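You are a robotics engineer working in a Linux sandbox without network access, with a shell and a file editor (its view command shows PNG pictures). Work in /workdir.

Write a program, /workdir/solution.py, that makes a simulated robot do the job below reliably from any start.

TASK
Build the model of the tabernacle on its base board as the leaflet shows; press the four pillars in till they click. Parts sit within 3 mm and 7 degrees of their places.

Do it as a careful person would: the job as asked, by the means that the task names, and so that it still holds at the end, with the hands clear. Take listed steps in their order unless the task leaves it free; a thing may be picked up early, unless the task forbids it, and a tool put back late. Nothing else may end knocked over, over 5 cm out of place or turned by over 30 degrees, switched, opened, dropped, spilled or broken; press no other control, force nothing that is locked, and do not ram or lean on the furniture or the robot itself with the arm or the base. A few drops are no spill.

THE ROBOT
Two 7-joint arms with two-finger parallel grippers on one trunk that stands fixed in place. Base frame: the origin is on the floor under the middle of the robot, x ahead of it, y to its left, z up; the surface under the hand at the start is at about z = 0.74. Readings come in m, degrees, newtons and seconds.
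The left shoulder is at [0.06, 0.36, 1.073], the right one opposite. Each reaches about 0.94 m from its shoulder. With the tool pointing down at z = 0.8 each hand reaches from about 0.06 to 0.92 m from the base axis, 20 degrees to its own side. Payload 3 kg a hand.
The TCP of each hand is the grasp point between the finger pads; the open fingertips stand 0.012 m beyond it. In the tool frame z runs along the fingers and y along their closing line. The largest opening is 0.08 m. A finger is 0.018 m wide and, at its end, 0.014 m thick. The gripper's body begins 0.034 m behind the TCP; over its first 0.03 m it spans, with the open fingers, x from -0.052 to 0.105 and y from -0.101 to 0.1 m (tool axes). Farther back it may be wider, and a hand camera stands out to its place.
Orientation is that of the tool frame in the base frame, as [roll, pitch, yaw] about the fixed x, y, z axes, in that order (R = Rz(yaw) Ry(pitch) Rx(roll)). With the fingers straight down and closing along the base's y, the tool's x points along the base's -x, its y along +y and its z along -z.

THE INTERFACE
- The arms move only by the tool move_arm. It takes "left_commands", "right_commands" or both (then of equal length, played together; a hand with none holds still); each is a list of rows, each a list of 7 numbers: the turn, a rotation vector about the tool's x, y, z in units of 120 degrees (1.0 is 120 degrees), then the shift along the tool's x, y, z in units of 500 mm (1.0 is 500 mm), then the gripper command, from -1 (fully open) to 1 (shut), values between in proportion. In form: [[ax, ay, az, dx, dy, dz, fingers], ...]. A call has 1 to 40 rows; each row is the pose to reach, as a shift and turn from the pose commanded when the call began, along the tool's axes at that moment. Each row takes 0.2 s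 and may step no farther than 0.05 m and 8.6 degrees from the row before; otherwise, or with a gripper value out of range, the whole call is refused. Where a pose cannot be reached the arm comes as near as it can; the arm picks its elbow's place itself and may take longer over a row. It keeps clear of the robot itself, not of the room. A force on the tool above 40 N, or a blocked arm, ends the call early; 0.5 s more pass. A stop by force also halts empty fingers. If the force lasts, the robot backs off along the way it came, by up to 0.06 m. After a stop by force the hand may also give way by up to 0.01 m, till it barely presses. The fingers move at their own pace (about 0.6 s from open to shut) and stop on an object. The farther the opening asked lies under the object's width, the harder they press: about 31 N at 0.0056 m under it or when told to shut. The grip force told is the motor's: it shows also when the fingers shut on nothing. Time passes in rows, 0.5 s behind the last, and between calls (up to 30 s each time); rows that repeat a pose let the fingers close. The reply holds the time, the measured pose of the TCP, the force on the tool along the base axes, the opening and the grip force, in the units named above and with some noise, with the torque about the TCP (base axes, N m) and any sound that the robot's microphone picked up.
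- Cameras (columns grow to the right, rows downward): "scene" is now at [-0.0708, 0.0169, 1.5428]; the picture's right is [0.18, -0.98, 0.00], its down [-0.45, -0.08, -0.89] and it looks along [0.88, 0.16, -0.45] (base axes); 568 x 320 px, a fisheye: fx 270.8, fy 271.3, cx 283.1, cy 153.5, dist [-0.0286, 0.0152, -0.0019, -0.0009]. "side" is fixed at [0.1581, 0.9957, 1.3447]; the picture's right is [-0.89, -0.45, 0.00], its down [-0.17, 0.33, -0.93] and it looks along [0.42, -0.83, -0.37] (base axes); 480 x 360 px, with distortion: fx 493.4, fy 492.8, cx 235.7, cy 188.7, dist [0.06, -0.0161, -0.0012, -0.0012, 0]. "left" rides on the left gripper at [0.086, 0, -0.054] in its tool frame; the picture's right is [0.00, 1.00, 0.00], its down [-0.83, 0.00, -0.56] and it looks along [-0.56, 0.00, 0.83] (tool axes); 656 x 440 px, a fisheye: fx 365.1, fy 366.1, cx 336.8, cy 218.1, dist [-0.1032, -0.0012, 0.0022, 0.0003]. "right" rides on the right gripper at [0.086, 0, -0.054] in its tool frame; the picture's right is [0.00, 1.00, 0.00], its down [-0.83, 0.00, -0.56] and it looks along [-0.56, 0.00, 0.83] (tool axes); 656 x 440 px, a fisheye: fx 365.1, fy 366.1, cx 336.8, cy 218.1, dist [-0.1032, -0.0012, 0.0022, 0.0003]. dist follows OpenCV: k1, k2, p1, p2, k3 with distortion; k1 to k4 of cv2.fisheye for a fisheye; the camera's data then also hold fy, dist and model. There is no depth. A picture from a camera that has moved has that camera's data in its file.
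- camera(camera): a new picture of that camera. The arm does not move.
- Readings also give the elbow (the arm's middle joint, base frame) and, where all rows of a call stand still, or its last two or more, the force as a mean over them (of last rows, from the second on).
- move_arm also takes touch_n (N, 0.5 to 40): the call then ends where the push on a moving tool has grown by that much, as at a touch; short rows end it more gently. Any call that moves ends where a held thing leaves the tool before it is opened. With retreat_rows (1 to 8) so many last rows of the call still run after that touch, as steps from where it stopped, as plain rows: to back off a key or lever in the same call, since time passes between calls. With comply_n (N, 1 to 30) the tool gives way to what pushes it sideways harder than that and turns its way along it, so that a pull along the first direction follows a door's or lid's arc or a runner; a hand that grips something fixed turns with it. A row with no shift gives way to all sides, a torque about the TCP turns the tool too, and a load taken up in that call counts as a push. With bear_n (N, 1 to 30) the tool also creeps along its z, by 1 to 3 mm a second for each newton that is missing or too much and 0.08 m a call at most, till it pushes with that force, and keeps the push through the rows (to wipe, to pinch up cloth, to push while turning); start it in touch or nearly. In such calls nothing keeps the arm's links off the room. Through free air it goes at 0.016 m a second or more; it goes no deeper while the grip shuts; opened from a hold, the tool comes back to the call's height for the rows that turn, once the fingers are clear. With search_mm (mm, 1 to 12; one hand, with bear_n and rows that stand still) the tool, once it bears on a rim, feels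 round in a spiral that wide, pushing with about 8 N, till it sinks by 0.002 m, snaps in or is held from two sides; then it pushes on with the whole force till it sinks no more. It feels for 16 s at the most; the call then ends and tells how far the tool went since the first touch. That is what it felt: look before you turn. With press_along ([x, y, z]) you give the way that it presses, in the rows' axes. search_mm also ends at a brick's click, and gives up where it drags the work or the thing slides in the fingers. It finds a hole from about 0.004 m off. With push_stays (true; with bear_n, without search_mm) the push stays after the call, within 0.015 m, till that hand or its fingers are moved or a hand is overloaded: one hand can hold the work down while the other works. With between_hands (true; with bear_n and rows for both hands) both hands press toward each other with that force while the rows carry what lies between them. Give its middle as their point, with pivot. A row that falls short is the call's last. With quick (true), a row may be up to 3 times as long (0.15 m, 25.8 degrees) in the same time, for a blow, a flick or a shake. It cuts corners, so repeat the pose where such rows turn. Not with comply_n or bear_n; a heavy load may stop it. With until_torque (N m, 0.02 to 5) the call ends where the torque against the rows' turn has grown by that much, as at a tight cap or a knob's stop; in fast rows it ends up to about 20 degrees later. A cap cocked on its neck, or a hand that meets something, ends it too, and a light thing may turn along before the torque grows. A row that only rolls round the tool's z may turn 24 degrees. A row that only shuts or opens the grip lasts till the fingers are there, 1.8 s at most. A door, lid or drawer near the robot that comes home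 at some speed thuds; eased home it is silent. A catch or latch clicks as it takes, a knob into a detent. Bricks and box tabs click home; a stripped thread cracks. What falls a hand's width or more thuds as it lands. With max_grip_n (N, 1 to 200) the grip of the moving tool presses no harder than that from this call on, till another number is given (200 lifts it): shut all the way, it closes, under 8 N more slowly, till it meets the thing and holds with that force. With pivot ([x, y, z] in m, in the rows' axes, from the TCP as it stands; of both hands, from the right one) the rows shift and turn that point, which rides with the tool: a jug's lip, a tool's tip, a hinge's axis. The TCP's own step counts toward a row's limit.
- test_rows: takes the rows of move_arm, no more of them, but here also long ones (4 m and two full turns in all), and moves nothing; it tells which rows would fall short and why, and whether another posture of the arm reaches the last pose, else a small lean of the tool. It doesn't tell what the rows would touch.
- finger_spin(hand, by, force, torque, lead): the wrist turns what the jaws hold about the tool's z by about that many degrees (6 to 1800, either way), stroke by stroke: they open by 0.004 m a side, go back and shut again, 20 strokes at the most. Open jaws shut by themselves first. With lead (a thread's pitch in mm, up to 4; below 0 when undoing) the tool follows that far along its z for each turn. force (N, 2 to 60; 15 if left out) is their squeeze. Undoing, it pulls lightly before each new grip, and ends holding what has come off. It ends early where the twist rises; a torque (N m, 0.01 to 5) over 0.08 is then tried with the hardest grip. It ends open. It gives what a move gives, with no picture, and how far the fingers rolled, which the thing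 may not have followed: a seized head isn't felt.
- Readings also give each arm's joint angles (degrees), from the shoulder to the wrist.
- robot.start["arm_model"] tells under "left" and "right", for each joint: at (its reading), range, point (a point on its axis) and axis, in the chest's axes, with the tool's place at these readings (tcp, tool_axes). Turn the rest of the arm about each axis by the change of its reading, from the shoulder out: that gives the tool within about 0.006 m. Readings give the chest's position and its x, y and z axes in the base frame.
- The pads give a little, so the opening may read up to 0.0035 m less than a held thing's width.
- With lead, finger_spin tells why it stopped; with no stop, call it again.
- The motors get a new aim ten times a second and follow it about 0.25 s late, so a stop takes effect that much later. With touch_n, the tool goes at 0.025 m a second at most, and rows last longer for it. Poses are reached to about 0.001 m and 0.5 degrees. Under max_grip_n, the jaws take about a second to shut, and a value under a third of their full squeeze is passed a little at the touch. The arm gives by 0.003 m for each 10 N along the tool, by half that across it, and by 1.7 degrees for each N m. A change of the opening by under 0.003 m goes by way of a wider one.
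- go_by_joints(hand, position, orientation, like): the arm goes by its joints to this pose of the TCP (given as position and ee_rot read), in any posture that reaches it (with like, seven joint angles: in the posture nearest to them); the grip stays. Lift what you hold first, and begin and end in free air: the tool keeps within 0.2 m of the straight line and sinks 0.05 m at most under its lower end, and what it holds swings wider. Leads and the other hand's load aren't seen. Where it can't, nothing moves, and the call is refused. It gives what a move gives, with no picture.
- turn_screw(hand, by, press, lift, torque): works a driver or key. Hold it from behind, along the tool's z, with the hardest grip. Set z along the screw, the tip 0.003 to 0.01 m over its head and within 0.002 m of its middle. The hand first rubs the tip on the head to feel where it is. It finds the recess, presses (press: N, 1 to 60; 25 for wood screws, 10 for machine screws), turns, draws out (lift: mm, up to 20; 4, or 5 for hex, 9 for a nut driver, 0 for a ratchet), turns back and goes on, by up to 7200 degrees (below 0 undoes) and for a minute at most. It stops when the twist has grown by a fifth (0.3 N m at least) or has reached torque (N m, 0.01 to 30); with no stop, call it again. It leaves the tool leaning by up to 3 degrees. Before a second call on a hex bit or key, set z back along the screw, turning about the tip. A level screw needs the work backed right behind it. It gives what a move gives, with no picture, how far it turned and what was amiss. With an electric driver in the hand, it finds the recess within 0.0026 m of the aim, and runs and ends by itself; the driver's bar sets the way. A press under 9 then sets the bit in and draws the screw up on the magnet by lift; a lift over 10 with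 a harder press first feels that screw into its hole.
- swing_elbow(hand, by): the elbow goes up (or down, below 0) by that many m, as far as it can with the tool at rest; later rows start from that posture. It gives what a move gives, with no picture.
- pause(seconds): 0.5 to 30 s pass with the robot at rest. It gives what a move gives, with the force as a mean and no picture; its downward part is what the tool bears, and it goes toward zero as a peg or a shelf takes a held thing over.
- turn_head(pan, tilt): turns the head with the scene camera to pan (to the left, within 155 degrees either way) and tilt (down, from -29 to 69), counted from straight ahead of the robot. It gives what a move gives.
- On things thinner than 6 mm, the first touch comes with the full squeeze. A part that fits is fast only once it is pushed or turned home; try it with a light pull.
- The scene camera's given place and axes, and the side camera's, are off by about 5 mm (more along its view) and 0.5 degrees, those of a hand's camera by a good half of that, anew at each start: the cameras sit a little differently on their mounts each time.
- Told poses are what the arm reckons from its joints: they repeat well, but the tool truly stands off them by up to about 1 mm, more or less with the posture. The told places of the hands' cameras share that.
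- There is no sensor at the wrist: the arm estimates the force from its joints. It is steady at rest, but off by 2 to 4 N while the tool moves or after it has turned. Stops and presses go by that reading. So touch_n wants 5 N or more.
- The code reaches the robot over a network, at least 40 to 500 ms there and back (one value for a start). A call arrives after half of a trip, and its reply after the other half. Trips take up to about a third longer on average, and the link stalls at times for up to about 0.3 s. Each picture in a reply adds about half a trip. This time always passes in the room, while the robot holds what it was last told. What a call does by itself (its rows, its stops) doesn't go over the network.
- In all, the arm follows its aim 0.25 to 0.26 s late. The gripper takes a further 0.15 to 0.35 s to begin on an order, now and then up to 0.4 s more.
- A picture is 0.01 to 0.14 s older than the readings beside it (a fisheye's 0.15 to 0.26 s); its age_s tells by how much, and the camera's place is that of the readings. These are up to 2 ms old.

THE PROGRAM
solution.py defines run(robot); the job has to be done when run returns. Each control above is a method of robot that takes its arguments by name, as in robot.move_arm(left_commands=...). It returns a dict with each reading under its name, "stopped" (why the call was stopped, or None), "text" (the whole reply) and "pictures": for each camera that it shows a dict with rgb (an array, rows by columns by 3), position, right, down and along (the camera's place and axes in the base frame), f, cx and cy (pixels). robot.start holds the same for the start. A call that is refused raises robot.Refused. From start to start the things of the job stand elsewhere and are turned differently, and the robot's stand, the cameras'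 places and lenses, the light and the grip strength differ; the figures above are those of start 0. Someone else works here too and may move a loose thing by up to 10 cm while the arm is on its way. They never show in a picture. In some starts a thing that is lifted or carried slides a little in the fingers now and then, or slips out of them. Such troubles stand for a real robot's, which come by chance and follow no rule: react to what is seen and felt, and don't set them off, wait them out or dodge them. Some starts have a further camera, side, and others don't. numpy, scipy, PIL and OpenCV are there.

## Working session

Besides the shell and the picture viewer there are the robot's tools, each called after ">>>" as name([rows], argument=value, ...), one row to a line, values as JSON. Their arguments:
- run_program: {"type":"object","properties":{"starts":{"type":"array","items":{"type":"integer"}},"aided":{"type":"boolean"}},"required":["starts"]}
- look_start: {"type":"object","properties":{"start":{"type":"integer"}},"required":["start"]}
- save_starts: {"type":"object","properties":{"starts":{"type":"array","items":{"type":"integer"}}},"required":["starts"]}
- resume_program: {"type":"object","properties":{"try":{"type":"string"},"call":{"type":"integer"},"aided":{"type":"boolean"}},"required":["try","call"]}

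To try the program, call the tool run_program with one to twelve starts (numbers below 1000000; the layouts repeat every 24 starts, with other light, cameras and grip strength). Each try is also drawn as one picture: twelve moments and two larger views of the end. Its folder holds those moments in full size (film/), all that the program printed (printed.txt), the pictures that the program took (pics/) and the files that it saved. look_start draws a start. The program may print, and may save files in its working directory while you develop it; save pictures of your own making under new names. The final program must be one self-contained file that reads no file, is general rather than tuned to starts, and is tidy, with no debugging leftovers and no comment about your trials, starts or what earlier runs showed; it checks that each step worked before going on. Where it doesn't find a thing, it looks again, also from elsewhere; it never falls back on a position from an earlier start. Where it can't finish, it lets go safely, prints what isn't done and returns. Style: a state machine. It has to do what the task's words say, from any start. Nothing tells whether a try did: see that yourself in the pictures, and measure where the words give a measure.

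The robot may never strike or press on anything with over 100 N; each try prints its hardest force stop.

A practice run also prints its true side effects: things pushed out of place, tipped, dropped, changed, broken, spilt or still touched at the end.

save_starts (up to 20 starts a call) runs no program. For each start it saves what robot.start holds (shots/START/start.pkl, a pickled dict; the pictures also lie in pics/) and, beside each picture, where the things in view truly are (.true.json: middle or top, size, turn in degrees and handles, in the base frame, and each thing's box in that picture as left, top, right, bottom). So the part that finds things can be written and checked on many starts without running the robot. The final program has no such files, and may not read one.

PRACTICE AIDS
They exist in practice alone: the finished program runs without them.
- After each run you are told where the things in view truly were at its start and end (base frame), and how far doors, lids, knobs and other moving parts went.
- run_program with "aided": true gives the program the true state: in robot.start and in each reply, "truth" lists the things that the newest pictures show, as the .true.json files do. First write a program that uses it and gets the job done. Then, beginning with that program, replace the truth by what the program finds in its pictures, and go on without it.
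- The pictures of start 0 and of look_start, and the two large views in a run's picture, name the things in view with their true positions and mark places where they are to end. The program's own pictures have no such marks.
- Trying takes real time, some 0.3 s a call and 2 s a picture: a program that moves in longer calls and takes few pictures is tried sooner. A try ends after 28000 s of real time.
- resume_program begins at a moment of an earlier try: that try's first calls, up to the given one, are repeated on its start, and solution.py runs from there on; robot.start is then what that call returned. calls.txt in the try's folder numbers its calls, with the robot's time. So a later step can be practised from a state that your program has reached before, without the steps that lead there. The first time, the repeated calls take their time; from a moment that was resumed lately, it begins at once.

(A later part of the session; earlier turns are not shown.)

```bash
cd /workdir; cat src/c_edges.py src/e_scene.py
```

```text
# ---------------------------------------------------------------- pictures and their edges

class View:
    """A picture of a hand camera, with the hand as it was at that time."""

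    def __init__(self, side, picture, tool, gap, mount, balance):
        self.side, self.rgb = side, np.asarray(picture['rgb'], np.float32) * np.float32(balance)
        self.focal = np.array([picture['f'], picture['fy']])
        self.middle = np.array([picture['cx'], picture['cy']])
        self.angles = np.linspace(0, 1.35, 700)
        self.radii = self.angles * np.polyval(np.r_[picture['dist'][3::-1], 1], self.angles ** 2)
        self.told = shift(*apply(tool, CAMERA_AT))
        self.told[:3, :3] = Rotation.from_matrix(np.c_[picture['right'], picture['down'], picture['along']]).as_matrix()
        self.tool, self.hand = tool, Body(hand_shape(round(gap / MM, 1)), tool)
        self.pose = self.told @ mount
        self.light = cv2.blur(self.rgb.max(2), (7, 7))
        dark = (self.rgb.max(2) < 14).astype(np.uint8)
        rows, columns = np.indices(dark.shape)
        dark &= np.hypot(columns - self.middle[0], rows - self.middle[1]) > 0.45 * dark.shape[1]
        lit = 1 - cv2.morphologyEx(dark, cv2.MORPH_OPEN, np.ones((5, 5), np.uint8))
        self.room = cv2.distanceTransform(np.pad(lit, 1), cv2.DIST_L2, 3)[1:-1, 1:-1]

    def project_own(self, points):
        aside = np.hypot(points[..., 0], points[..., 1]) + 1e-12
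        radius = np.interp(np.arctan2(aside, points[..., 2]), self.angles, self.radii, right=9.0)
        return self.middle + self.focal * points[..., :2] * (radius / aside)[..., None]

    def project(self, points):
        return self.project_own(apply(inverse(self.pose), points))

    def rays(self, pixels):
        flat = (pixels - self.middle) / self.focal
        angle = np.interp(np.linalg.norm(flat, axis=-1), self.radii, self.angles)[..., None]
        return np.concatenate([unit(flat) * np.sin(angle), np.cos(angle)], -1) @ self.pose[:3, :3].T

    def margin(self, pixels):
        """How many pixels each place lies inside the lit picture."""
        return sample(self.room, pixels)

    @property
    def eye(self):
        return self.pose[:3, 3]


def sample(image, pixels):
    """The image's values at pixel places of any array shape; zero outside of it."""
    flat = np.asarray(pixels, np.float32).reshape(-1, 2)
    padded = np.zeros((len(flat) // 512 * 512 + 512, 2), np.float32)
    padded[:len(flat)] = flat
    values = cv2.remap(image, padded.reshape(-1, 512, 2), None, cv2.INTER_LINEAR)
    return values.reshape(len(padded), -1)[:len(flat)].reshape(np.shape(pixels)[:-1] + image.shape[2:])


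def tint(rgb):
    """Colour without brightness, on a scale where a colour cast is only an offset."""
    logs = np.log(np.asarray(rgb, np.float32) + 10)
    return logs - logs.mean(-1, keepdims=True)


TINTS = tint(list(COLOURS.values()))
LIGHTNESS = np.log(np.mean(list(COLOURS.values()), 1))


class Outline:
    """The edge points of a body that a view should show, and where the picture does show them."""

    def __init__(self, view, body, others):
        self.view, shape = view, body.shape
        sight = shape.points - apply(inverse(body.pose), view.eye)
        left, right = np.sum(sight * shape.left, 1) < 0, np.sum(sight * shape.right, 1) < 0
        index = np.flatnonzero(np.where(shape.facet, left != right, left | right))
        points = apply(body.pose, shape.points[index])
        pixels = view.project(points)
        along = view.project(points + shape.tangents[index] @ body.pose[:3, :3].T * MM) - pixels
        keep = (view.margin(pixels) > 5) & (np.linalg.norm(along, axis=1) > 0.25)
        index, points, pixels, along = index[keep], points[keep], pixels[keep], along[keep]
        across = unit(along) @ np.array([[0.0, 1.0], [-1.0, 0.0]])
        probes = view.rays(pixels + np.array([-1.6, -0.3, 0.3, 1.6])[:, None, None] * across).reshape(-1, 3)
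        depth, paint, normal, owner = (a.reshape((5, len(index)) + a.shape[1:]) for a in cast(
            view.eye, np.r_[probes, unit(points - view.eye)], [body] + others))
        seen = (depth[4] > np.linalg.norm(points - view.eye, axis=1) - 0.4 * MM) & (owner[1:3] == 0).any(0)
        seen &= (paint != PAINT['hidden']).all(0) & (paint[0] == paint[1]) & (paint[2] == paint[3])
        crease = (np.sum(normal[1] * normal[2], 1) < 0.6) & (np.sum(normal[0] * normal[3], 1) < 0.6)
        keep = seen & ((paint[1] != paint[2]) | crease)
        self.index, self.across, self.paints = index[keep], across[keep], paint[1:3, keep]
        self.points = shape.points[self.index]
        self.contrast = TINTS[self.paints[1]] - TINTS[self.paints[0]]
        self.coloured = (np.linalg.norm(self.contrast, axis=1) > 0.2) & (self.paints > 0).all(0)
        self.worth = shape.share[self.index] * np.minimum(1, np.linalg.norm(along[keep], axis=1) / 2)
        self.worth *= np.where(self.paints[0] == self.paints[1], 0.25, 1.0)
        self.worth *= np.clip((sample(view.light, pixels[keep]) - 10) / 25, 0.1, 1)
        self.outer = (owner[1] != owner[2])[keep] & self.coloured
        self.scale = view.focal[0] / np.linalg.norm(points[keep] - view.eye, axis=1)
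        outward = (owner[1] == 0)[keep].astype(float) - (owner[2] == 0)[keep]
        self.swelling = np.c_[outward, outward * self.scale]
        self.found, self.weight = pixels[keep], np.zeros(len(self.index))

    def search(self, pose, reach):
        """Looks across each edge, with the body at this pose, for the likeliest step in colour within reach pixels."""
        self.reach = reach = np.broadcast_to(reach, len(self.index))
        if not len(self.index):
            return self
        pixels = self.view.project(apply(pose, self.points))
        steps = np.arange(-np.ceil(reach.max()) - 3, np.ceil(reach.max()) + 3.1, 0.5)
        line = pixels[:, None] + steps[:, None] * self.across[:, None]
        along = (self.across @ np.array([[0.0, 1.0], [-1.0, 0.0]]))[:, None]
        rgb = sum(sample(self.view.rgb, line + k * along) for k in (-1.2, 0, 1.2)) / 3
        before, after = (rgb[:, :-12] + rgb[:, 2:-10]) / 2, (rgb[:, 10:-2] + rgb[:, 12:]) / 2
        slope = (rgb[:, 7:-5] + rgb[:, 8:-4] - rgb[:, 4:-8] - rgb[:, 5:-7]) / 2
        steps, size = steps[6:-6], np.linalg.norm(self.contrast, axis=1)[:, None]
        match = np.einsum('nkc,nc->nk', tint(after) - tint(before), unit(self.contrast)) / (0.6 * size + 1e-6)
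        lighter = (LIGHTNESS[self.paints[1]] - LIGHTNESS[self.paints[0]])[:, None] * (self.paints > 0).all(0)[:, None]
        plain = np.where((np.abs(lighter) > 0.2) & (lighter * slope.sum(2) < 0), 0.1, 1.0)
        gate = np.where(self.coloured[:, None], np.clip(match, 0, 1) ** 2, plain)
        steep = np.linalg.norm(slope, axis=2)
        strength = np.minimum(steep / (rgb.mean((1, 2))[:, None] + 25), 0.5) ** 0.5 * gate
        peak = (steep >= np.roll(steep, 1, 1)) & (steep >= np.roll(steep, -1, 1)) & (steep > 5)
        peak[:, [0, -1]] = False
        peak &= (np.abs(steps) < reach[:, None] + 0.5) & (self.view.margin(line[:, 6:-6]) > 4)
        score = peak * strength * np.exp(-0.5 * (steps / reach[:, None]) ** 2)
        rows, best = np.arange(len(score)), np.clip(score.argmax(1), 1, len(steps) - 2)
        a, b, c = (steep[rows, best + k] for k in (-1, 0, 1))
        offset = steps[best] + 0.5 * np.clip((a - c) / (2 * (a - 2 * b + c) - 1e-6), -0.5, 0.5)
        self.found = pixels + offset[:, None] * self.across
        self.weight = self.worth * np.clip((strength[rows, best] * peak[rows, best] - 0.1) / 0.35, 0, 1)
        self.weight *= np.where(self.outer, 1.0, np.minimum(1.0, (4 / reach) ** 3))
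        return self

    def misses(self, in_camera):
        """How many pixels each found edge lies from the model's, with the body at this pose in the camera's frame."""
        return np.sum((self.view.project_own(apply(in_camera, self.points)) - self.found) * self.across, 1)


def settle(misses, weights, x, spread, scale, rounds=3):
    """Robust least squares: minimises the weighted misses, with a prior of the given spread around zero."""
    x, spread = np.array(x, float), np.asarray(spread, float)
    steps = np.minimum(spread, 1.0) * 1e-3
    for _ in range(rounds):
        now = misses(x)
        slopes = np.array([(misses(x + step) - now) / step.sum() for step in np.diag(steps)]).T * spread
        robust = weights / (1 + (now / scale) ** 2) ** 2
        normal = slopes.T @ (slopes * robust[:, None]) + np.eye(len(x))
        x -= spread * np.linalg.solve(normal, slopes.T @ (robust * now) + x / spread)
    return x, spread * np.sqrt(np.diag(np.linalg.inv(normal)))


def spread_of(millimetres, degrees):
    """How far a pose may be off along and about its three axes."""
    return np.r_[np.broadcast_to(millimetres, 3) * MM, np.broadcast_to(degrees, 3)]


def agreement(outlines, misses):
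    """The share of the expected edges that are found where they should be."""
    hits = np.concatenate([outline.weight for outline in outlines]) * np.exp(-0.5 * (misses / 1.2) ** 2)
    return hits.sum() / (sum(outline.worth.sum() for outline in outlines) + 3)


class Fit:
    """The pose of a body refined by the edges that some views show within reach mm of its own.

    The spread is meant in the frame, else in the body's axes. The outline may swell or shrink a little, in pixels
    and in size, so that this isn't taken for a change in distance.
    """

    SWELL = (0.3, 0.12 * MM)

    def __init__(self, views, body, others, spread, reach, frame=None):
        frame = body.pose if frame is None else frame
        within = inverse(frame) @ body.pose
        cameras = [inverse(view.pose) @ frame for view in views]

        def misses(x):
            return np.concatenate([outline.misses(camera @ nudge(x[:6]) @ within) + outline.swelling @ x[6:]
                                   for outline, camera in zip(outlines, cameras)])

        x, self.pose = np.zeros(8), body.pose
        for number, power in enumerate(np.linspace(1, 0, 5)):
            if number % 2 == 0:
                outlines = [Outline(view, Body(body.shape, self.pose), others + [view.hand]) for view in views]
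            for outline in outlines:
                outline.search(self.pose, 2 * np.clip(reach * MM * outline.scale / 2, 2, 20) ** power)
            weights, reaches = (np.concatenate([getattr(o, name) for o in outlines]) for name in ('weight', 'reach'))
            x, self.doubt = settle(misses, 0.5 * weights, x, np.r_[spread, self.SWELL], reaches / 2.5)
            self.pose = frame @ nudge(x[:6]) @ within
        self.six, self.outlines, self.quality = x, outlines, agreement(outlines, misses(x))


def best_fit(views, body, others, spread, reach, frame=None):
    """A fit within that reach; if it is poor, the best of it and of fits with other reaches."""
    best = Fit(views, body, others, spread, reach, frame)
    for factor in (0.5, 1.8):
        if best.quality < 0.62:
            other = Fit(views, body, others, spread, factor * reach, frame)
            best = other if other.quality > best.quality + 0.03 else best
    return best


def by_planks(view, wall, others, least, most):
    """The pose of a wall moved in its own plane till the joints of its planks and its lower end lie on lines in the picture.

    It may be lower by least to most mm. With the pose comes the share of the joints that are seen.
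    """
    logs = np.log(cv2.GaussianBlur(view.rgb, (0, 0), 0.7) + 20)
    slopes = np.linalg.norm(np.dstack([cv2.Sobel(logs, -1, k, 1 - k) / 8 for k in (0, 1)]), axis=2)
    lines = cv2.GaussianBlur(slopes, (0, 0), 1.3)
    (half, _, top), eye = wall.shape.high / MM, apply(inverse(wall.pose), view.eye) / MM
    near = np.sign(eye[0])
    joints = np.linspace(0.8 - half, half, 200)[:, None] * (near, 0, 0) + top * UP
    plain = np.percentile(sample(lines, view.project(apply(wall.pose, joints * MM))), 40) + 0.002
    marks = [(near * max(x, 0.8 - half), 0, top) for x in np.linspace(-half, half, round(half / 6.25) + 1)]
    weights = [1.0] * len(marks)
    corner = max([(near * (half - 0.2), 0, 10), (near * (half - 4.4), 0, 0)], key=lambda point: near * unit(point - eye)[0])
    sights = apply(wall.pose, (corner + np.outer((-3, 0, 3), (1, 0, 0))) * MM) - view.eye
    if near * eye[0] > half + 5 and np.all(cast(view.eye, unit(sights), others)[0] > np.linalg.norm(sights, axis=1)):
        marks, weights = marks + [corner], weights + [4.0]
    x, _, z = np.transpose(marks)
    along, drop, tilt = (a.reshape(-1, 1) for a in np.meshgrid(*(np.arange(*r) for r in (
        (-6, 6.1, 0.2), (least, most + 0.1, 0.25), (-4, 4.1, 0.5)))))
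    points = np.stack([x + along + np.radians(tilt) * (z - top), 0 * x * drop, z - drop - np.radians(tilt) * x], -1)
    seen = np.log(np.clip(sample(lines, view.project(apply(wall.pose, points * MM))) / plain, 1, 12))
    odd = 0.6 * np.log(1 + (along / 1.2) ** 2 + (drop / 0.6) ** 2) + 0.8 * np.log(1 + (tilt / 0.6) ** 2)
    best = np.argmax(seen @ weights - odd[:, 0])
    change = spot_on(along[best, 0], 0, top - drop[best, 0]) @ turn('y', tilt[best, 0]) @ spot_on(0, 0, -top)
    return wall.pose @ change, np.mean(seen[best] > 0.5)


def pad_edges(view, picture, reach):
    """Where the picture shows the open fingers' dark pads meet their light backs, and the directions across those edges."""
    pixels, along, outward = (view.project(apply(view.tool, PAD_EDGES + offset * MM)) for offset in (0, PAD_ALONG, PAD_OUTWARD))
    across = unit(along - pixels) @ np.array([[0.0, 1.0], [-1.0, 0.0]])
    across *= np.sign(np.sum(across * (outward - pixels), 1))[:, None]
    steps = np.arange(-reach, reach + 0.1, 0.2)
    line = pixels[:, None] + steps[:, None] * across[:, None]
    rise = sample(picture, line + across[:, None]) - sample(picture, line - across[:, None])
    return line[np.arange(len(line)), rise.argmax(1)], across


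def calibrate(views, board, doubt, others):
    """Finds how a camera sits on its hand, and the board's pose within the doubt.

    Views of the board from many sides tell how the camera is turned, and the open fingers in them where it is.
    """
    def cameras(x):
        return [view.told @ nudge(x[6:12]) @ nudge(six) for view, six in zip(views, x[12:].reshape(-1, 6))]

    def misses(x):
        pose = board.pose @ nudge(x[:6])
        pads = views[0].project_own(apply(inverse(views[0].told @ nudge(x[6:12])) @ views[0].tool, PAD_EDGES))
        return np.concatenate([outline.misses(inverse(camera) @ pose) for outline, camera in zip(outlines, cameras(x))]
                              + [np.sum((pads - found) * across, 1)])

    spread = np.r_[doubt, spread_of(3, 0.5), np.tile(spread_of(0.5, 0.08), len(views))]
    x, picture = np.zeros(len(spread)), np.mean([view.rgb for view in views], (0, 3))
    for reach in (30, 18, 10, 6, 4, 3, 2):
        body = Body(board.shape, board.pose @ nudge(x[:6]))
        views[0].pose = views[0].told @ nudge(x[6:12])
        found, across = pad_edges(views[0], picture, max(reach, 8))
        for view, camera in zip(views, cameras(x)):
            view.pose = camera
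        outlines = [Outline(view, body, others + [view.hand]).search(body.pose, reach) for view in views]
        weights = np.concatenate([outline.weight for outline in outlines])
        scales = np.maximum(reach / 2.5, np.r_[np.full(len(weights), 0.8), np.full(len(found), 3)])
        x = settle(misses, np.r_[0.5 * weights, np.ones(len(found))], x, spread, scales, 2)[0]
    on_board, on_pads = np.split(misses(x), [-len(found)])
    return nudge(x[6:12]), board.pose @ nudge(x[:6]), min(agreement(outlines, on_board), np.mean(np.abs(on_pads) < 1))


# ---------------------------------------------------------------- what is known of the scene

TABLE_TOP = 0.74
ON_TABLE = spread_of((4, 4, 0.7), (0.2, 0.2, 8))
IN_HOST = spread_of((2, 2, 0.5), (3, 3, 2))
IN_RACK = spread_of((1.5, 0.7, 0.5), (3, 0.1, 0.7))
LOADS = {BOARD: [], RACK: list(zip(RACK_LOAD, RACK_SPOTS)), HOLDER: [(PILLAR, spot) for spot in HOLDER_SPOTS]}
LANDMARKS = {BOARD: (['wood'], BOARD_TOP), RACK: (['grey', 'gold', 'red', 'purple'], 30), HOLDER: (['grey', 'gold'], 19)}


class Thing:
    """A thing on the table. Its host is what it stands in, and its seat is set once it is known to sit in the model."""

    def __init__(self, kind, pose, host=None):
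        self.kind, self.pose, self.host, self.seat = kind, pose, host, None
        self.home, self.detours = pose, 0

    @property
    def body(self):
        return Body(self.kind.shape, self.pose)

    @property
    def boxes(self):
        return self.kind.boxes.at(self.pose)

    @property
    def root(self):
        return self.host.root if self.host else self

    def rides_on(self, other):
        return self is other or (self.host is not None and self.host.rides_on(other))


class Scene:
    """The table, the fixed things round it and the things on it. A thing that is lost or in a hand has no pose."""

    def __init__(self):
        self.top, self.low, self.high, self.things = TABLE_TOP, None, None, []
        self.table, self.room = None, Boxes.of([])
        self.unknown = Boxes.of([(800, 0, 600, 1600, 0, TABLE_TOP / MM + 100)])

    def all(self, kind):
        return [thing for thing in self.things if thing.kind is kind]

    def one(self, kind):
        return next(iter(self.all(kind)), None)

    def present(self, without=()):
        return [thing for thing in self.things if thing.pose is not None and thing not in without]

    def riders(self, thing):
        return [other for other in self.present() if other.rides_on(thing)]

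    def bodies(self, without=()):
        return [thing.body for thing in self.present(without)] + [self.table]

    def obstacles(self, without=()):
        placed = (thing.boxes if thing.kind is LEAFLET else thing.boxes.columns() for thing in self.present(without))
        return sum(placed, self.room + self.unknown)

    def move(self, thing, pose):
        """Gives a thing a new pose, and all that rides on it with it."""
        change = nudge(six_of(pose @ inverse(thing.pose)))
        for other in self.riders(thing):
            other.pose = change @ other.pose

    @contextlib.contextmanager
    def supposing(self, thing, pose):
        before = [(other, other.pose) for other in self.riders(thing)]
        self.move(thing, pose)
        yield
        for other, pose in before:
            other.pose = pose

    def inside(self, points, margin=0.0):
        return np.all((points[..., :2] > self.low + margin) & (points[..., :2] < self.high - margin), -1)

    def evidence(self, views, without=()):
        bodies = self.bodies(without)
        return [Evidence(view, bodies) for view in views]

    def confirm(self, views, thing, reach=5, more=()):
        """Refines the pose of a thing, and first that of what it stands in; says whether it is seen about there."""
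        if thing.host and not self.confirm(views, thing.host, reach, more) and thing.host.host is None:
            return False
        start = thing.pose
        if thing.kind in FURNITURE and not thing.host and lean_of(start) < 5 and reach > 3:
            yaws = yaw_of(start) + thing.kind.yaws(15 if thing.kind.round else 9) - (0 if thing.kind.round else 180 / thing.kind.turns)
            match = locate(self.evidence(views, [thing]), thing.kind.shape, start[:3, 3], self.top, yaws, 0.012)
            if match.share < 0.1:
                return False
            start, reach = match.pose, 2.5
        spread = ON_TABLE if not thing.host else IN_RACK if thing.host.kind is RACK else IN_HOST
        fit = best_fit(views, Body(thing.kind.shape, start), self.bodies([thing]) + list(more), spread, reach)
        if fit.quality > 0.25:
            self.move(thing, fit.pose)
        return fit.quality > 0.25

    def find_table(self, views):
        """Finds the table top. The room's wall stands at its right edge, and unknown things on the table to its left."""
        evidence = [Evidence(view, []) for view in views]
        plan = Plan(evidence, self.top, [PAINT['table']])
        patches = plan.patches(cv2.medianBlur(plan.gain, 5) > 0.22)
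        if not patches:
            return False
        self.low, self.high = np.concatenate(patches).min(0), np.concatenate(patches).max(0)
        (front, right), (_, left), top = self.low / MM, self.high / MM, self.top / MM
        slab = (front + 260, (left + right) / 2, 520, left - right, top - 30, top)
        self.table = Body(Shape(block(*slab, 'table'), 1.0), np.eye(4))
        self.room = Boxes.of([slab, (front + 200, left + 400, 600, 800, top - 30, top),
                              (600, right - 105, 1600, 200, 0, 2500), (front - 500, right - 70, 740, 200, 0, 2500),
                              (front + 625, 0, 200, 2000, 0, 2500)])
        plan = Plan(evidence, self.top, [PAINT['paper']])
        beside = (Plan.POINTS[..., 1] > self.high[1] + 0.02) & (Plan.POINTS[..., 0] > self.low[0] - 0.02)
        for patch in plan.patches(beside & (plan.count > 0) & (plan.gain < 0.15)):
            low, high = patch.min(0) / MM, patch.max(0) / MM
            self.room += Boxes.of([(*(low + high) / 2, *(high - low), top, top + 100)])
        return bool(np.all(self.high - self.low > (0.15, 0.5)))

    def find_stand(self, views, kind):
        """Finds the board, the rack or the holder, with all that it carries, by its paints, its silhouette and its edges."""
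        stand = self.one(kind)
        riders = self.riders(stand) if stand else []
        loads = [(thing.kind, inverse(stand.pose) @ thing.pose) for thing in riders if thing is not stand] if stand else LOADS[kind]
        shape, evidence, (paints, height) = loaded(kind, loads), self.evidence(views, riders), LANDMARKS[kind]
        plan = Plan(evidence, self.top + height * MM, [PAINT[paint] for paint in paints])
        matches = [locate(evidence, shape, place, self.top, np.arange(0, 360 / (1 if stand else kind.turns), 8), 0.4 * shape.radius)
                   for place in plan.peaks(1.2 * shape.radius, 3, self.inside(Plan.POINTS))]
        best = max(matches, key=lambda match: match.gain, default=None)
        if best is None or best.share < 0.15:
            return False
        if not stand:
            stand = Thing(kind, best.pose)
            self.things += [stand] + [Thing(load, best.pose @ spot, stand) for load, spot in loads]
        fits = []
        for yaw in (0, 180) if kind is BOARD else (0,):
            self.move(stand, best.pose @ turn('z', yaw))
            fits.append(Fit(views, stand.body, self.bodies([stand]), ON_TABLE, 8))
        self.move(stand, max(fits, key=lambda fit: fit.quality).pose)
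        return True

    def find_leaflet(self, views):
        """Finds the leaflet's foot: the long line behind the board where the table ends and white paper begins."""
        board = self.one(BOARD)
        evidence = [Evidence(view, [board.body]) for view in views]
        blue, white = (Plan(evidence, self.top, [PAINT[paint]]).gain > 0.2 for paint in ('table', 'paper'))
        line = Plan.POINTS[np.roll(blue, 1, 0) & np.roll(white, -1, 0) & self.inside(Plan.POINTS, 0.03)]
        line = line[(line[:, 0] > board.pose[0, 3]) & (np.abs(line[:, 1] - board.pose[1, 3]) < 0.3)]
        if len(line) < 60:
            return False
        line = line[np.abs(line[:, 0] - np.median(line[:, 0])) < 0.012]
        slope, offset = np.polyfit(line[:, 1], line[:, 0], 1)
        middle = np.percentile(line[:, 1], (1, 99)).mean()
        self.things = [thing for thing in self.things if thing.kind is not LEAFLET]
        self.things.append(Thing(LEAFLET, upright(offset + slope * middle, middle, self.top, -np.degrees(slope))))
        return True

    def find_furniture(self, views):
        """Gives each small part that is missing the likeliest of the unexplained patches on the table."""
        missing = [thing for thing in self.things if thing.kind in FURNITURE and thing.pose is None]
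        evidence = self.evidence(views)
        paints = {solid.paint for thing in missing for solid in thing.kind.shape.solids} - {PAINT['coal'], PAINT['bread']}
        places = Plan(evidence, self.top + 0.012, paints).peaks(0.03, len(missing) + 4, self.inside(Plan.POINTS, -0.005))
        matches = [(thing, match_standing(evidence, thing.kind.shape, place, self.top, thing.kind.yaws(15), 0.016))
                   for thing in missing for place in places]
        for thing, match in sorted(matches, key=lambda pair: -pair[1].gain):
            if match.share < 0.12 or thing.pose is not None:
                continue
            if all(np.linalg.norm(match.pose[:2, 3] - other.pose[:2, 3]) > 0.022 for other in self.present()):
                thing.pose = locate(evidence, thing.kind.shape, match.pose[:3, 3], self.top, thing.kind.yaws(15), 0.008).pose
```

```bash
cd /workdir; cat src/f_arm.py; cat src/d_silhouettes.py
```

```text
# ---------------------------------------------------------------- the arms

class Kinematics:
    """Where an arm's links are at given joint angles (in radians), and the angles that reach a pose."""

    SEEDS = np.radians([[swing, 35, twist - 0.8 * swing, 110, 0, 40, roll]
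                        for swing in (-10, 15, 40, 60) for twist in (0, 20) for roll in (-160, -90, 0, 80)])
    RADII = np.array([65, 65, 70, 70, 70, 60, 60]) * MM

    def __init__(self, start, side):
        model, chest = start['arm_model'][side], np.array(start['chest position'])
        self.at, self.limits = np.radians(model['at']), np.radians(model['range']) + (0.06, -0.06)
        self.points, self.axes = np.array(model['point']) + chest, unit(np.array(model['axis']))
        self.crosses = [np.cross(np.eye(3), axis) for axis in self.axes]
        self.tool = shift(*model['tcp'] + chest)
        self.tool[:3, :3] = Rotation.from_matrix(np.transpose(model['tool_axes'])).as_matrix()
        self.inward = 1 if side == 'right' else -1

    def forward(self, joints):
        """For rows of joint angles: the tool's poses, and the joints' points and axes."""
        poses, points, axes = np.tile(np.eye(4), (len(joints), 1, 1)), [], []
        for point, axis, cross, angle in zip(self.points, self.axes, self.crosses, (joints - self.at).T[..., None, None]):
            points.append(poses[:, :3, :3] @ point + poses[:, :3, 3])
            axes.append(poses[:, :3, :3] @ axis)
            poses[:, :3, :3] = poses[:, :3, :3] @ (np.eye(3) + np.sin(angle) * cross + (1 - np.cos(angle)) * (cross @ cross))
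            poses[:, :3, 3] = points[-1] - poses[:, :3, :3] @ point
        return poses @ self.tool, np.stack(points, 1), np.stack(axes, 1)

    def solve(self, target, joints, any_roll=False):
        """Those solutions for the pose that are found from these rows of joint angles.

        With any_roll, the last joint stops at its limit where the pose asks for more.
        """
        limits = np.r_[self.limits[:6], [(-np.inf, np.inf)]] if any_roll else self.limits
        for _ in range(30):
            poses, points, axes = self.forward(joints)
            twist = Rotation.from_matrix(target[:3, :3] @ poses[:, :3, :3].transpose(0, 2, 1)).as_rotvec()
            errors = np.c_[target[:3, 3] - poses[:, :3, 3], 0.3 * twist]
            reached = np.linalg.norm(errors, axis=1) < 0.3 * MM
            if reached.all():
                break
            slopes = np.concatenate([np.cross(axes, poses[:, None, :3, 3] - points), 0.3 * axes], 2)
            steps = (slopes @ np.linalg.solve(slopes.transpose(0, 2, 1) @ slopes + 2e-4 * np.eye(6), errors[..., None]))[..., 0]
            joints = np.clip(joints + steps / np.maximum(1, np.abs(steps).max(1, keepdims=True) / 0.4), *limits.T)
        return np.clip(joints[reached], *self.limits.T)

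    def clearance(self, joints, obstacles):
        """For rows of joint angles, how far the links from the elbow to the wrist stay from the obstacles."""
        _, points, axes = self.forward(joints)
        elbow, wrist = points[:, 3], points[:, 4]
        balls = [elbow + 0.055 * axes[:, 3], elbow - 0.055 * axes[:, 3]] + [elbow + k * (wrist - elbow) for k in (0.25, 0.5, 0.75)]
        balls += [wrist, wrist + 0.15 * (elbow - wrist) + 0.075 * self.inward * axes[:, 5]]
        return (obstacles.distance(np.stack(balls, 1)) - self.RADII).min(1)

    def posture(self, target, obstacles, near=None):
        """A plain posture for the pose that keeps off the obstacles and the joints' limits, or None."""
        joints = self.solve(target, self.SEEDS if near is None else np.r_[self.SEEDS, near[None]])
        if not len(joints):
            return None
        room = self.clearance(joints, obstacles)
        slack = np.minimum(joints - self.limits[:, 0], self.limits[:, 1] - joints).min(1)
        cost = 0.3 * np.abs(joints[:, 4]) + 0.2 * np.abs(joints[:, 2]) + 15 * (0.08 - room).clip(0) + 3 * (0.15 - slack).clip(0)
        cost += 0 if near is None else 0.1 * np.abs(joints - near).sum(1)
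        best = np.argmin(cost + 100 * (room < 0.012))
        return joints[best] if room[best] >= 0.012 else None

    def stretch(self, tools):
        """About how far the wrist is from the shoulder at these tool poses; 0.719 m is the most there is."""
        along = tools[..., :3, 2]
        sight = tools[..., :3, 3] - 0.207 * along - self.points[0]
        ahead = np.sum(sight * along, -1)
        return np.hypot(ahead, np.sqrt(np.sum(sight ** 2, -1) - ahead ** 2) - 0.088)

    def roll(self, tools):
        """About how far the last joint is from the middle of its range at these tool poses, in degrees."""
        along = tools[..., :3, 2]
        across = np.cross(UP, tools[..., :3, 3] - 0.207 * along - self.points[0])
        angle = np.arctan2(np.sum(across * tools[..., :3, 0], -1), np.sum(across * tools[..., :3, 1], -1))
        return (np.degrees(self.inward * angle - self.limits[6].mean()) + 180) % 360 - 180


class Dropped(Exception):
    """What the hand held has left it."""


class Blocked(Exception):
    """A move could not be made as planned."""


class Arm:
    """One arm with its hand and camera. While it holds a thing, width is that thing's width between the pads."""

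    def __init__(self, robot, side):
        self.robot, self.side, self.kinematics = robot, side, Kinematics(robot.start, side)
        self.mount, self.balances = np.eye(4), []
        self.opening, self.width, self.sounds = WIDEST, None, []
        self.rest = shift(0.40, -0.35 * self.kinematics.inward, 1.07) @ DOWN
        self.read(robot.start)

    def read(self, reply):
        self.pose = shift(*reply[f'{self.side}_position'])
        self.pose[:3, :3] = Rotation.from_euler('xyz', reply[f'{self.side}_ee_rot'], degrees=True).as_matrix()
        self.joints = np.radians(reply[f'{self.side}_joint angles'])
        self.gap, self.force = reply[f'{self.side}_finger_gap'], np.array(reply[f'{self.side}_ft_force'])
        self.stopped = reply.get('stopped')
        heard = ' '.join(line for line in reply.get('text', '').splitlines() if line.startswith('heard'))
        self.sounds += re.findall('snap|pop', heard.replace('click', 'snap'))
        if self.width and ('left the tool' in (self.stopped or '') or self.gap < 0.3 * self.width):
            self.width = None
            raise Dropped

    def send(self, sixes, **options):
        rows = [[*map(float, six[3:] / 120), *map(float, six[:3] / 0.5), 1 - 2 * self.opening / WIDEST] for six in sixes]
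        self.read(self.robot.move_arm(**{f'{self.side}_commands': rows}, **options))

    def step(self, target, speed=0.1, **options):
        """One straight move toward the pose, at a speed in m/s; says whether it ran to its end."""
        six = six_of(inverse(self.pose) @ target)
        count = int(min(38, max(np.linalg.norm(six[:3]) / (0.2 * speed), np.linalg.norm(six[3:]) / 5))) + 1
        self.send([six * min(1, row / count) for row in range(1, count + 2)], **options)
        return not self.stopped

    def move(self, target, speed=0.1, point=None):
        """Goes straight to the pose. The arm stands in steps of 1 mm; it tries for the best one for a point of the tool."""
        for within in (2, 2, 2) if point is None else (0.35, 0.5, 0.6, 0.7, 0.8):
            if not self.step(target, speed):
                raise Blocked(self.stopped)
            miss = (self.pose - target)[:3] @ np.r_[np.zeros(3) if point is None else point, 1] / MM
            if max(np.hypot(*miss[:2]), abs(miss[2]) - 0.5, apart(self.pose, target)[1] - 0.5) < within:
                return
        if np.linalg.norm(miss) > 3:
            raise Blocked('the pose is out of reach')

    def feel(self, target, force=7.0, speed=0.012):
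        """Goes straight toward the pose till it is there or something is firmly in the way; tells how far short it is."""
        for _ in range(8):
            before = self.pose
            if self.step(target, speed, touch_n=force) or apart(before, self.pose)[0] < 0.5 * MM:
                break
        return apart(self.pose, target)[0]

    def swing(self, target, joints):
        angles = Rotation.from_matrix(target[:3, :3]).as_euler('xyz', degrees=True)
        try:
            self.read(self.robot.go_by_joints(hand=self.side, position=target[:3, 3].tolist(), orientation=angles.tolist(),
                                              like=np.degrees(joints).tolist()))
        except self.robot.Refused as refusal:
            raise Blocked(str(refusal))
        if self.stopped:
            raise Blocked(self.stopped)

    def open(self, gap):
        self.opening, self.width = min(gap, WIDEST), None
        self.send([np.zeros(6)] * 3)

    def shut(self, least, most):
        """Closes on a thing, and says whether one of a width in this range is held."""
        self.opening = 0.0
        self.send([np.zeros(6)] * 4)
        self.width = self.gap if max(least - 3 * MM, 1.5 * MM) < self.gap < most + 2 * MM else None
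        return self.width is not None

    def look(self):
        self.read(self.robot.pause(seconds=0.5))
        picture = self.robot.camera(camera=self.side)['pictures'][self.side]
        gains = balance_of(picture) if len(self.balances) < 5 else None
        self.balances += [] if gains is None else [gains]
        return View(self.side, picture, self.pose, self.gap, self.mount, np.median(self.balances or [np.ones(3)], 0))


# ---------------------------------------------------------------- finding things by their colours and silhouettes

def chroma(rgb):
    """Colour without brightness, as a point of a plane with grey at its origin."""
    red, green, blue = np.moveaxis(np.asarray(rgb, np.float32) + 2, -1, 0)
    total = red + green + blue
    return np.stack([0.707 * (red - blue) / total, 1.225 * (green / total - 1 / 3)], -1)


CHROMAS = chroma(list(COLOURS.values()))


def balance_of(picture):
    """The channel gains that give the blue table top its known colour."""
    rgb = cv2.blur(np.asarray(picture['rgb'], np.float32), (5, 5))[::3, ::3].reshape(-1, 3)
    blue = rgb[(rgb[:, 2] > 1.12 * rgb[:, 0] + 3) & (rgb[:, 1] > rgb[:, 0]) & (rgb[:, 0] > 20)]
    if len(blue) < 500:
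        return None
    gains = np.array(COLOURS['table']) / np.median(blue / blue.sum(1)[:, None], 0)
    return gains / gains.mean()


def misfit(chromas, paint):
    """From 0, where a colour is that of the paint (one, or one for each), to 1, where it surely is not."""
    known = CHROMAS[paint]
    strength, way, off = np.linalg.norm(known, axis=-1), unit(known), chromas - known
    along = np.sum(off * way, -1) / (0.04 + 0.55 * strength)
    across = (off[..., 0] * way[..., 1] - off[..., 1] * way[..., 0]) / (0.03 + 0.2 * strength)
    return np.where(paint == PAINT['unknown'], 0.6, np.minimum(1, np.hypot(along, across)))


class Evidence:
    """A view set against what is known of the scene, to tell where a further thing would explain it better."""

    STEP = 3

    def __init__(self, view, bodies):
        self.view = view
        rows, columns = np.indices(view.rgb.shape[:2])[:, 1::self.STEP, 1::self.STEP]
        rays = view.rays(np.stack([columns, rows], -1).reshape(-1, 2))
        self.depth, self.paint = (a.reshape(rows.shape) for a in cast(view.eye, rays, bodies + [view.hand])[:2])

    def gains(self, points, paints, slack):
        """For each paint what it gains at these points, which may lie the slack behind known things; and which are seen."""
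        pixels = self.view.project(points)
        cells = np.clip(np.rint((pixels[..., ::-1] - 1) / self.STEP).astype(int), 0, np.array(self.depth.shape) - 1)
        depth, known = (a[cells[..., 0], cells[..., 1]] for a in (self.depth, self.paint))
        seen = (self.view.margin(pixels) > 3) & (known != PAINT['hidden'])
        seen &= depth > np.linalg.norm(points - self.view.eye, axis=-1) - slack
        colours = chroma(sample(self.view.rgb, pixels))
        before = misfit(colours, known)
        return [np.float32((before - misfit(colours, paint)) * seen) for paint in paints], seen


class Plan:
    """A map of the work area from above."""

    CELL = 3 * MM
    POINTS = np.stack(np.mgrid[0.35:1.2:CELL, -0.8:0.55:CELL], -1)

    def __init__(self, evidence, height, paints, reach=0.42):
        points = np.dstack([self.POINTS, np.full(self.POINTS.shape[:2], height)])
        total, self.count = 0, 0
        for item in evidence:
            gains, seen = item.gains(points, paints, 0.02)
            seen &= np.linalg.norm(points - item.view.eye, axis=-1) < reach
            total, self.count = total + np.max(gains, 0).clip(0) * seen, self.count + seen
        self.gain, self.points = np.float32(total / np.maximum(self.count, 1)), points

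    def peaks(self, size, count, allowed=True):
        """The places where a thing of this size is likeliest."""
        smooth, found = cv2.GaussianBlur(self.gain, (0, 0), size / 4 / self.CELL) * allowed, []
        while len(found) < count and smooth.max() > 0.06:
            found.append(self.points[np.unravel_index(smooth.argmax(), smooth.shape)])
            smooth[np.linalg.norm(self.points - found[-1], axis=-1) < size] = 0
        return found

    def patches(self, mask):
        """The outlines of a mask's patches, without specks."""
        mask = cv2.morphologyEx(mask.astype(np.uint8), cv2.MORPH_OPEN, np.ones((7, 7), np.uint8))
        contours = cv2.findContours(mask, cv2.RETR_EXTERNAL, cv2.CHAIN_APPROX_SIMPLE)[0]
        return [self.POINTS[contour[:, 0, 1], contour[:, 0, 0]] for contour in contours]


class Window:
    """What a view shows round one place, redrawn as by a pinhole camera that aims at it."""

    def __init__(self, evidence, centre, shape, leeway, cell):
        eye, self.cell, self.shape = evidence.view.eye, cell, shape
        self.distance, ahead = np.linalg.norm(centre - eye), unit(centre - eye)
        right = unit(np.cross(evidence.view.pose[:3, 1], ahead))
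        self.axes = np.c_[right, np.cross(ahead, right), ahead]
        self.inner, self.leeway = int(1.05 * shape.radius / cell) + 2, int(leeway / cell) + 1
        steps = np.arange(-self.inner - self.leeway, self.inner + self.leeway + 1) * cell
        points = centre + steps[None, :, None] * self.axes[:, 0] + steps[:, None, None] * self.axes[:, 1]
        self.paints = sorted({solid.paint for solid in shape.solids} - {PAINT['hidden']})
        self.gains, seen = evidence.gains(points, self.paints, shape.radius + leeway / 2)
        self.worth = seen[self.leeway:-self.leeway, self.leeway:-self.leeway].mean() ** 2 / self.distance

    def scores(self, rotation, offsets):
        """The gain in area for the shape so turned, with its middle at each offset from the window's place."""
        local = (self.shape.corners - self.shape.centre) @ (self.axes.T @ rotation).T
        flat = local[:, :2] * self.distance / np.maximum(self.distance + local[:, 2:], 0.03) / self.cell
        corners, start = np.int32(np.rint((flat + self.inner) * 16)), 0
        canvas = np.zeros((2 * self.inner + 1,) * 2, np.uint8)
        for solid in self.shape.solids:
            cv2.fillConvexPoly(canvas, cv2.convexHull(corners[start:start + len(solid.corners)]), solid.paint, shift=4)
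            start += len(solid.corners)
        total = sum(cv2.matchTemplate(gain, np.float32(canvas == paint), cv2.TM_CCORR)
                    for gain, paint in zip(self.gains, self.paints))
        moved = offsets @ self.axes
        places = moved[:, :2] * self.distance / (self.distance + moved[:, 2:]) / self.cell + self.leeway
        return sample(total, places) * self.cell ** 2, np.count_nonzero(canvas) * self.cell ** 2


class Match:
    """The best pose of a shape among the given rotations near a place: its gain in area and in share of its silhouette."""

    def __init__(self, evidence, shape, centre, rotations, leeway, heights=(0.0,)):
        cell = max(MM, shape.radius / 45)
        windows = sorted((Window(e, centre, shape, leeway + np.ptp(heights), cell) for e in evidence), key=lambda w: -w.worth)
        windows = [w for w in windows[:4] if w.worth > 0.3 * windows[0].worth]
        steps = np.arange(-int(leeway / cell), int(leeway / cell) + 1) * cell
        offsets = np.stack(np.meshgrid(steps, steps, heights), -1).reshape(-1, 3)
        self.gain, self.share, self.pose = -1.0, 0.0, None
        for rotation in rotations if windows else ():
            gains, areas = zip(*(w.scores(rotation, offsets) for w in windows))
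            gains = np.mean(gains, 0)
            if gains.max() > self.gain:
                self.gain, self.share = gains.max(), gains.max() / np.mean(areas)
                self.pose = shift(*centre + offsets[gains.argmax()] - rotation @ shape.centre)
                self.pose[:3, :3] = rotation


def match_standing(evidence, shape, place, floor, yaws, leeway):
    """The best match for a shape that stands upright on a floor near a place."""
    centre = np.r_[place[:2], floor + shape.centre[2]]
    return Match(evidence, shape, centre, [turn('z', yaw)[:3, :3] for yaw in yaws], leeway)


def locate(evidence, shape, place, floor, yaws, leeway):
    """As match_standing, and then once more with finer turns round the best."""
    coarse = match_standing(evidence, shape, place, floor, yaws, leeway)
    if coarse.pose is None or len(yaws) == 1:
        return coarse
    finer = yaw_of(coarse.pose) + np.linspace(-0.8, 0.8, 9) * (yaws[1] - yaws[0])
    return match_standing(evidence, shape, apply(coarse.pose, shape.centre), floor, finer, leeway / 2)
```

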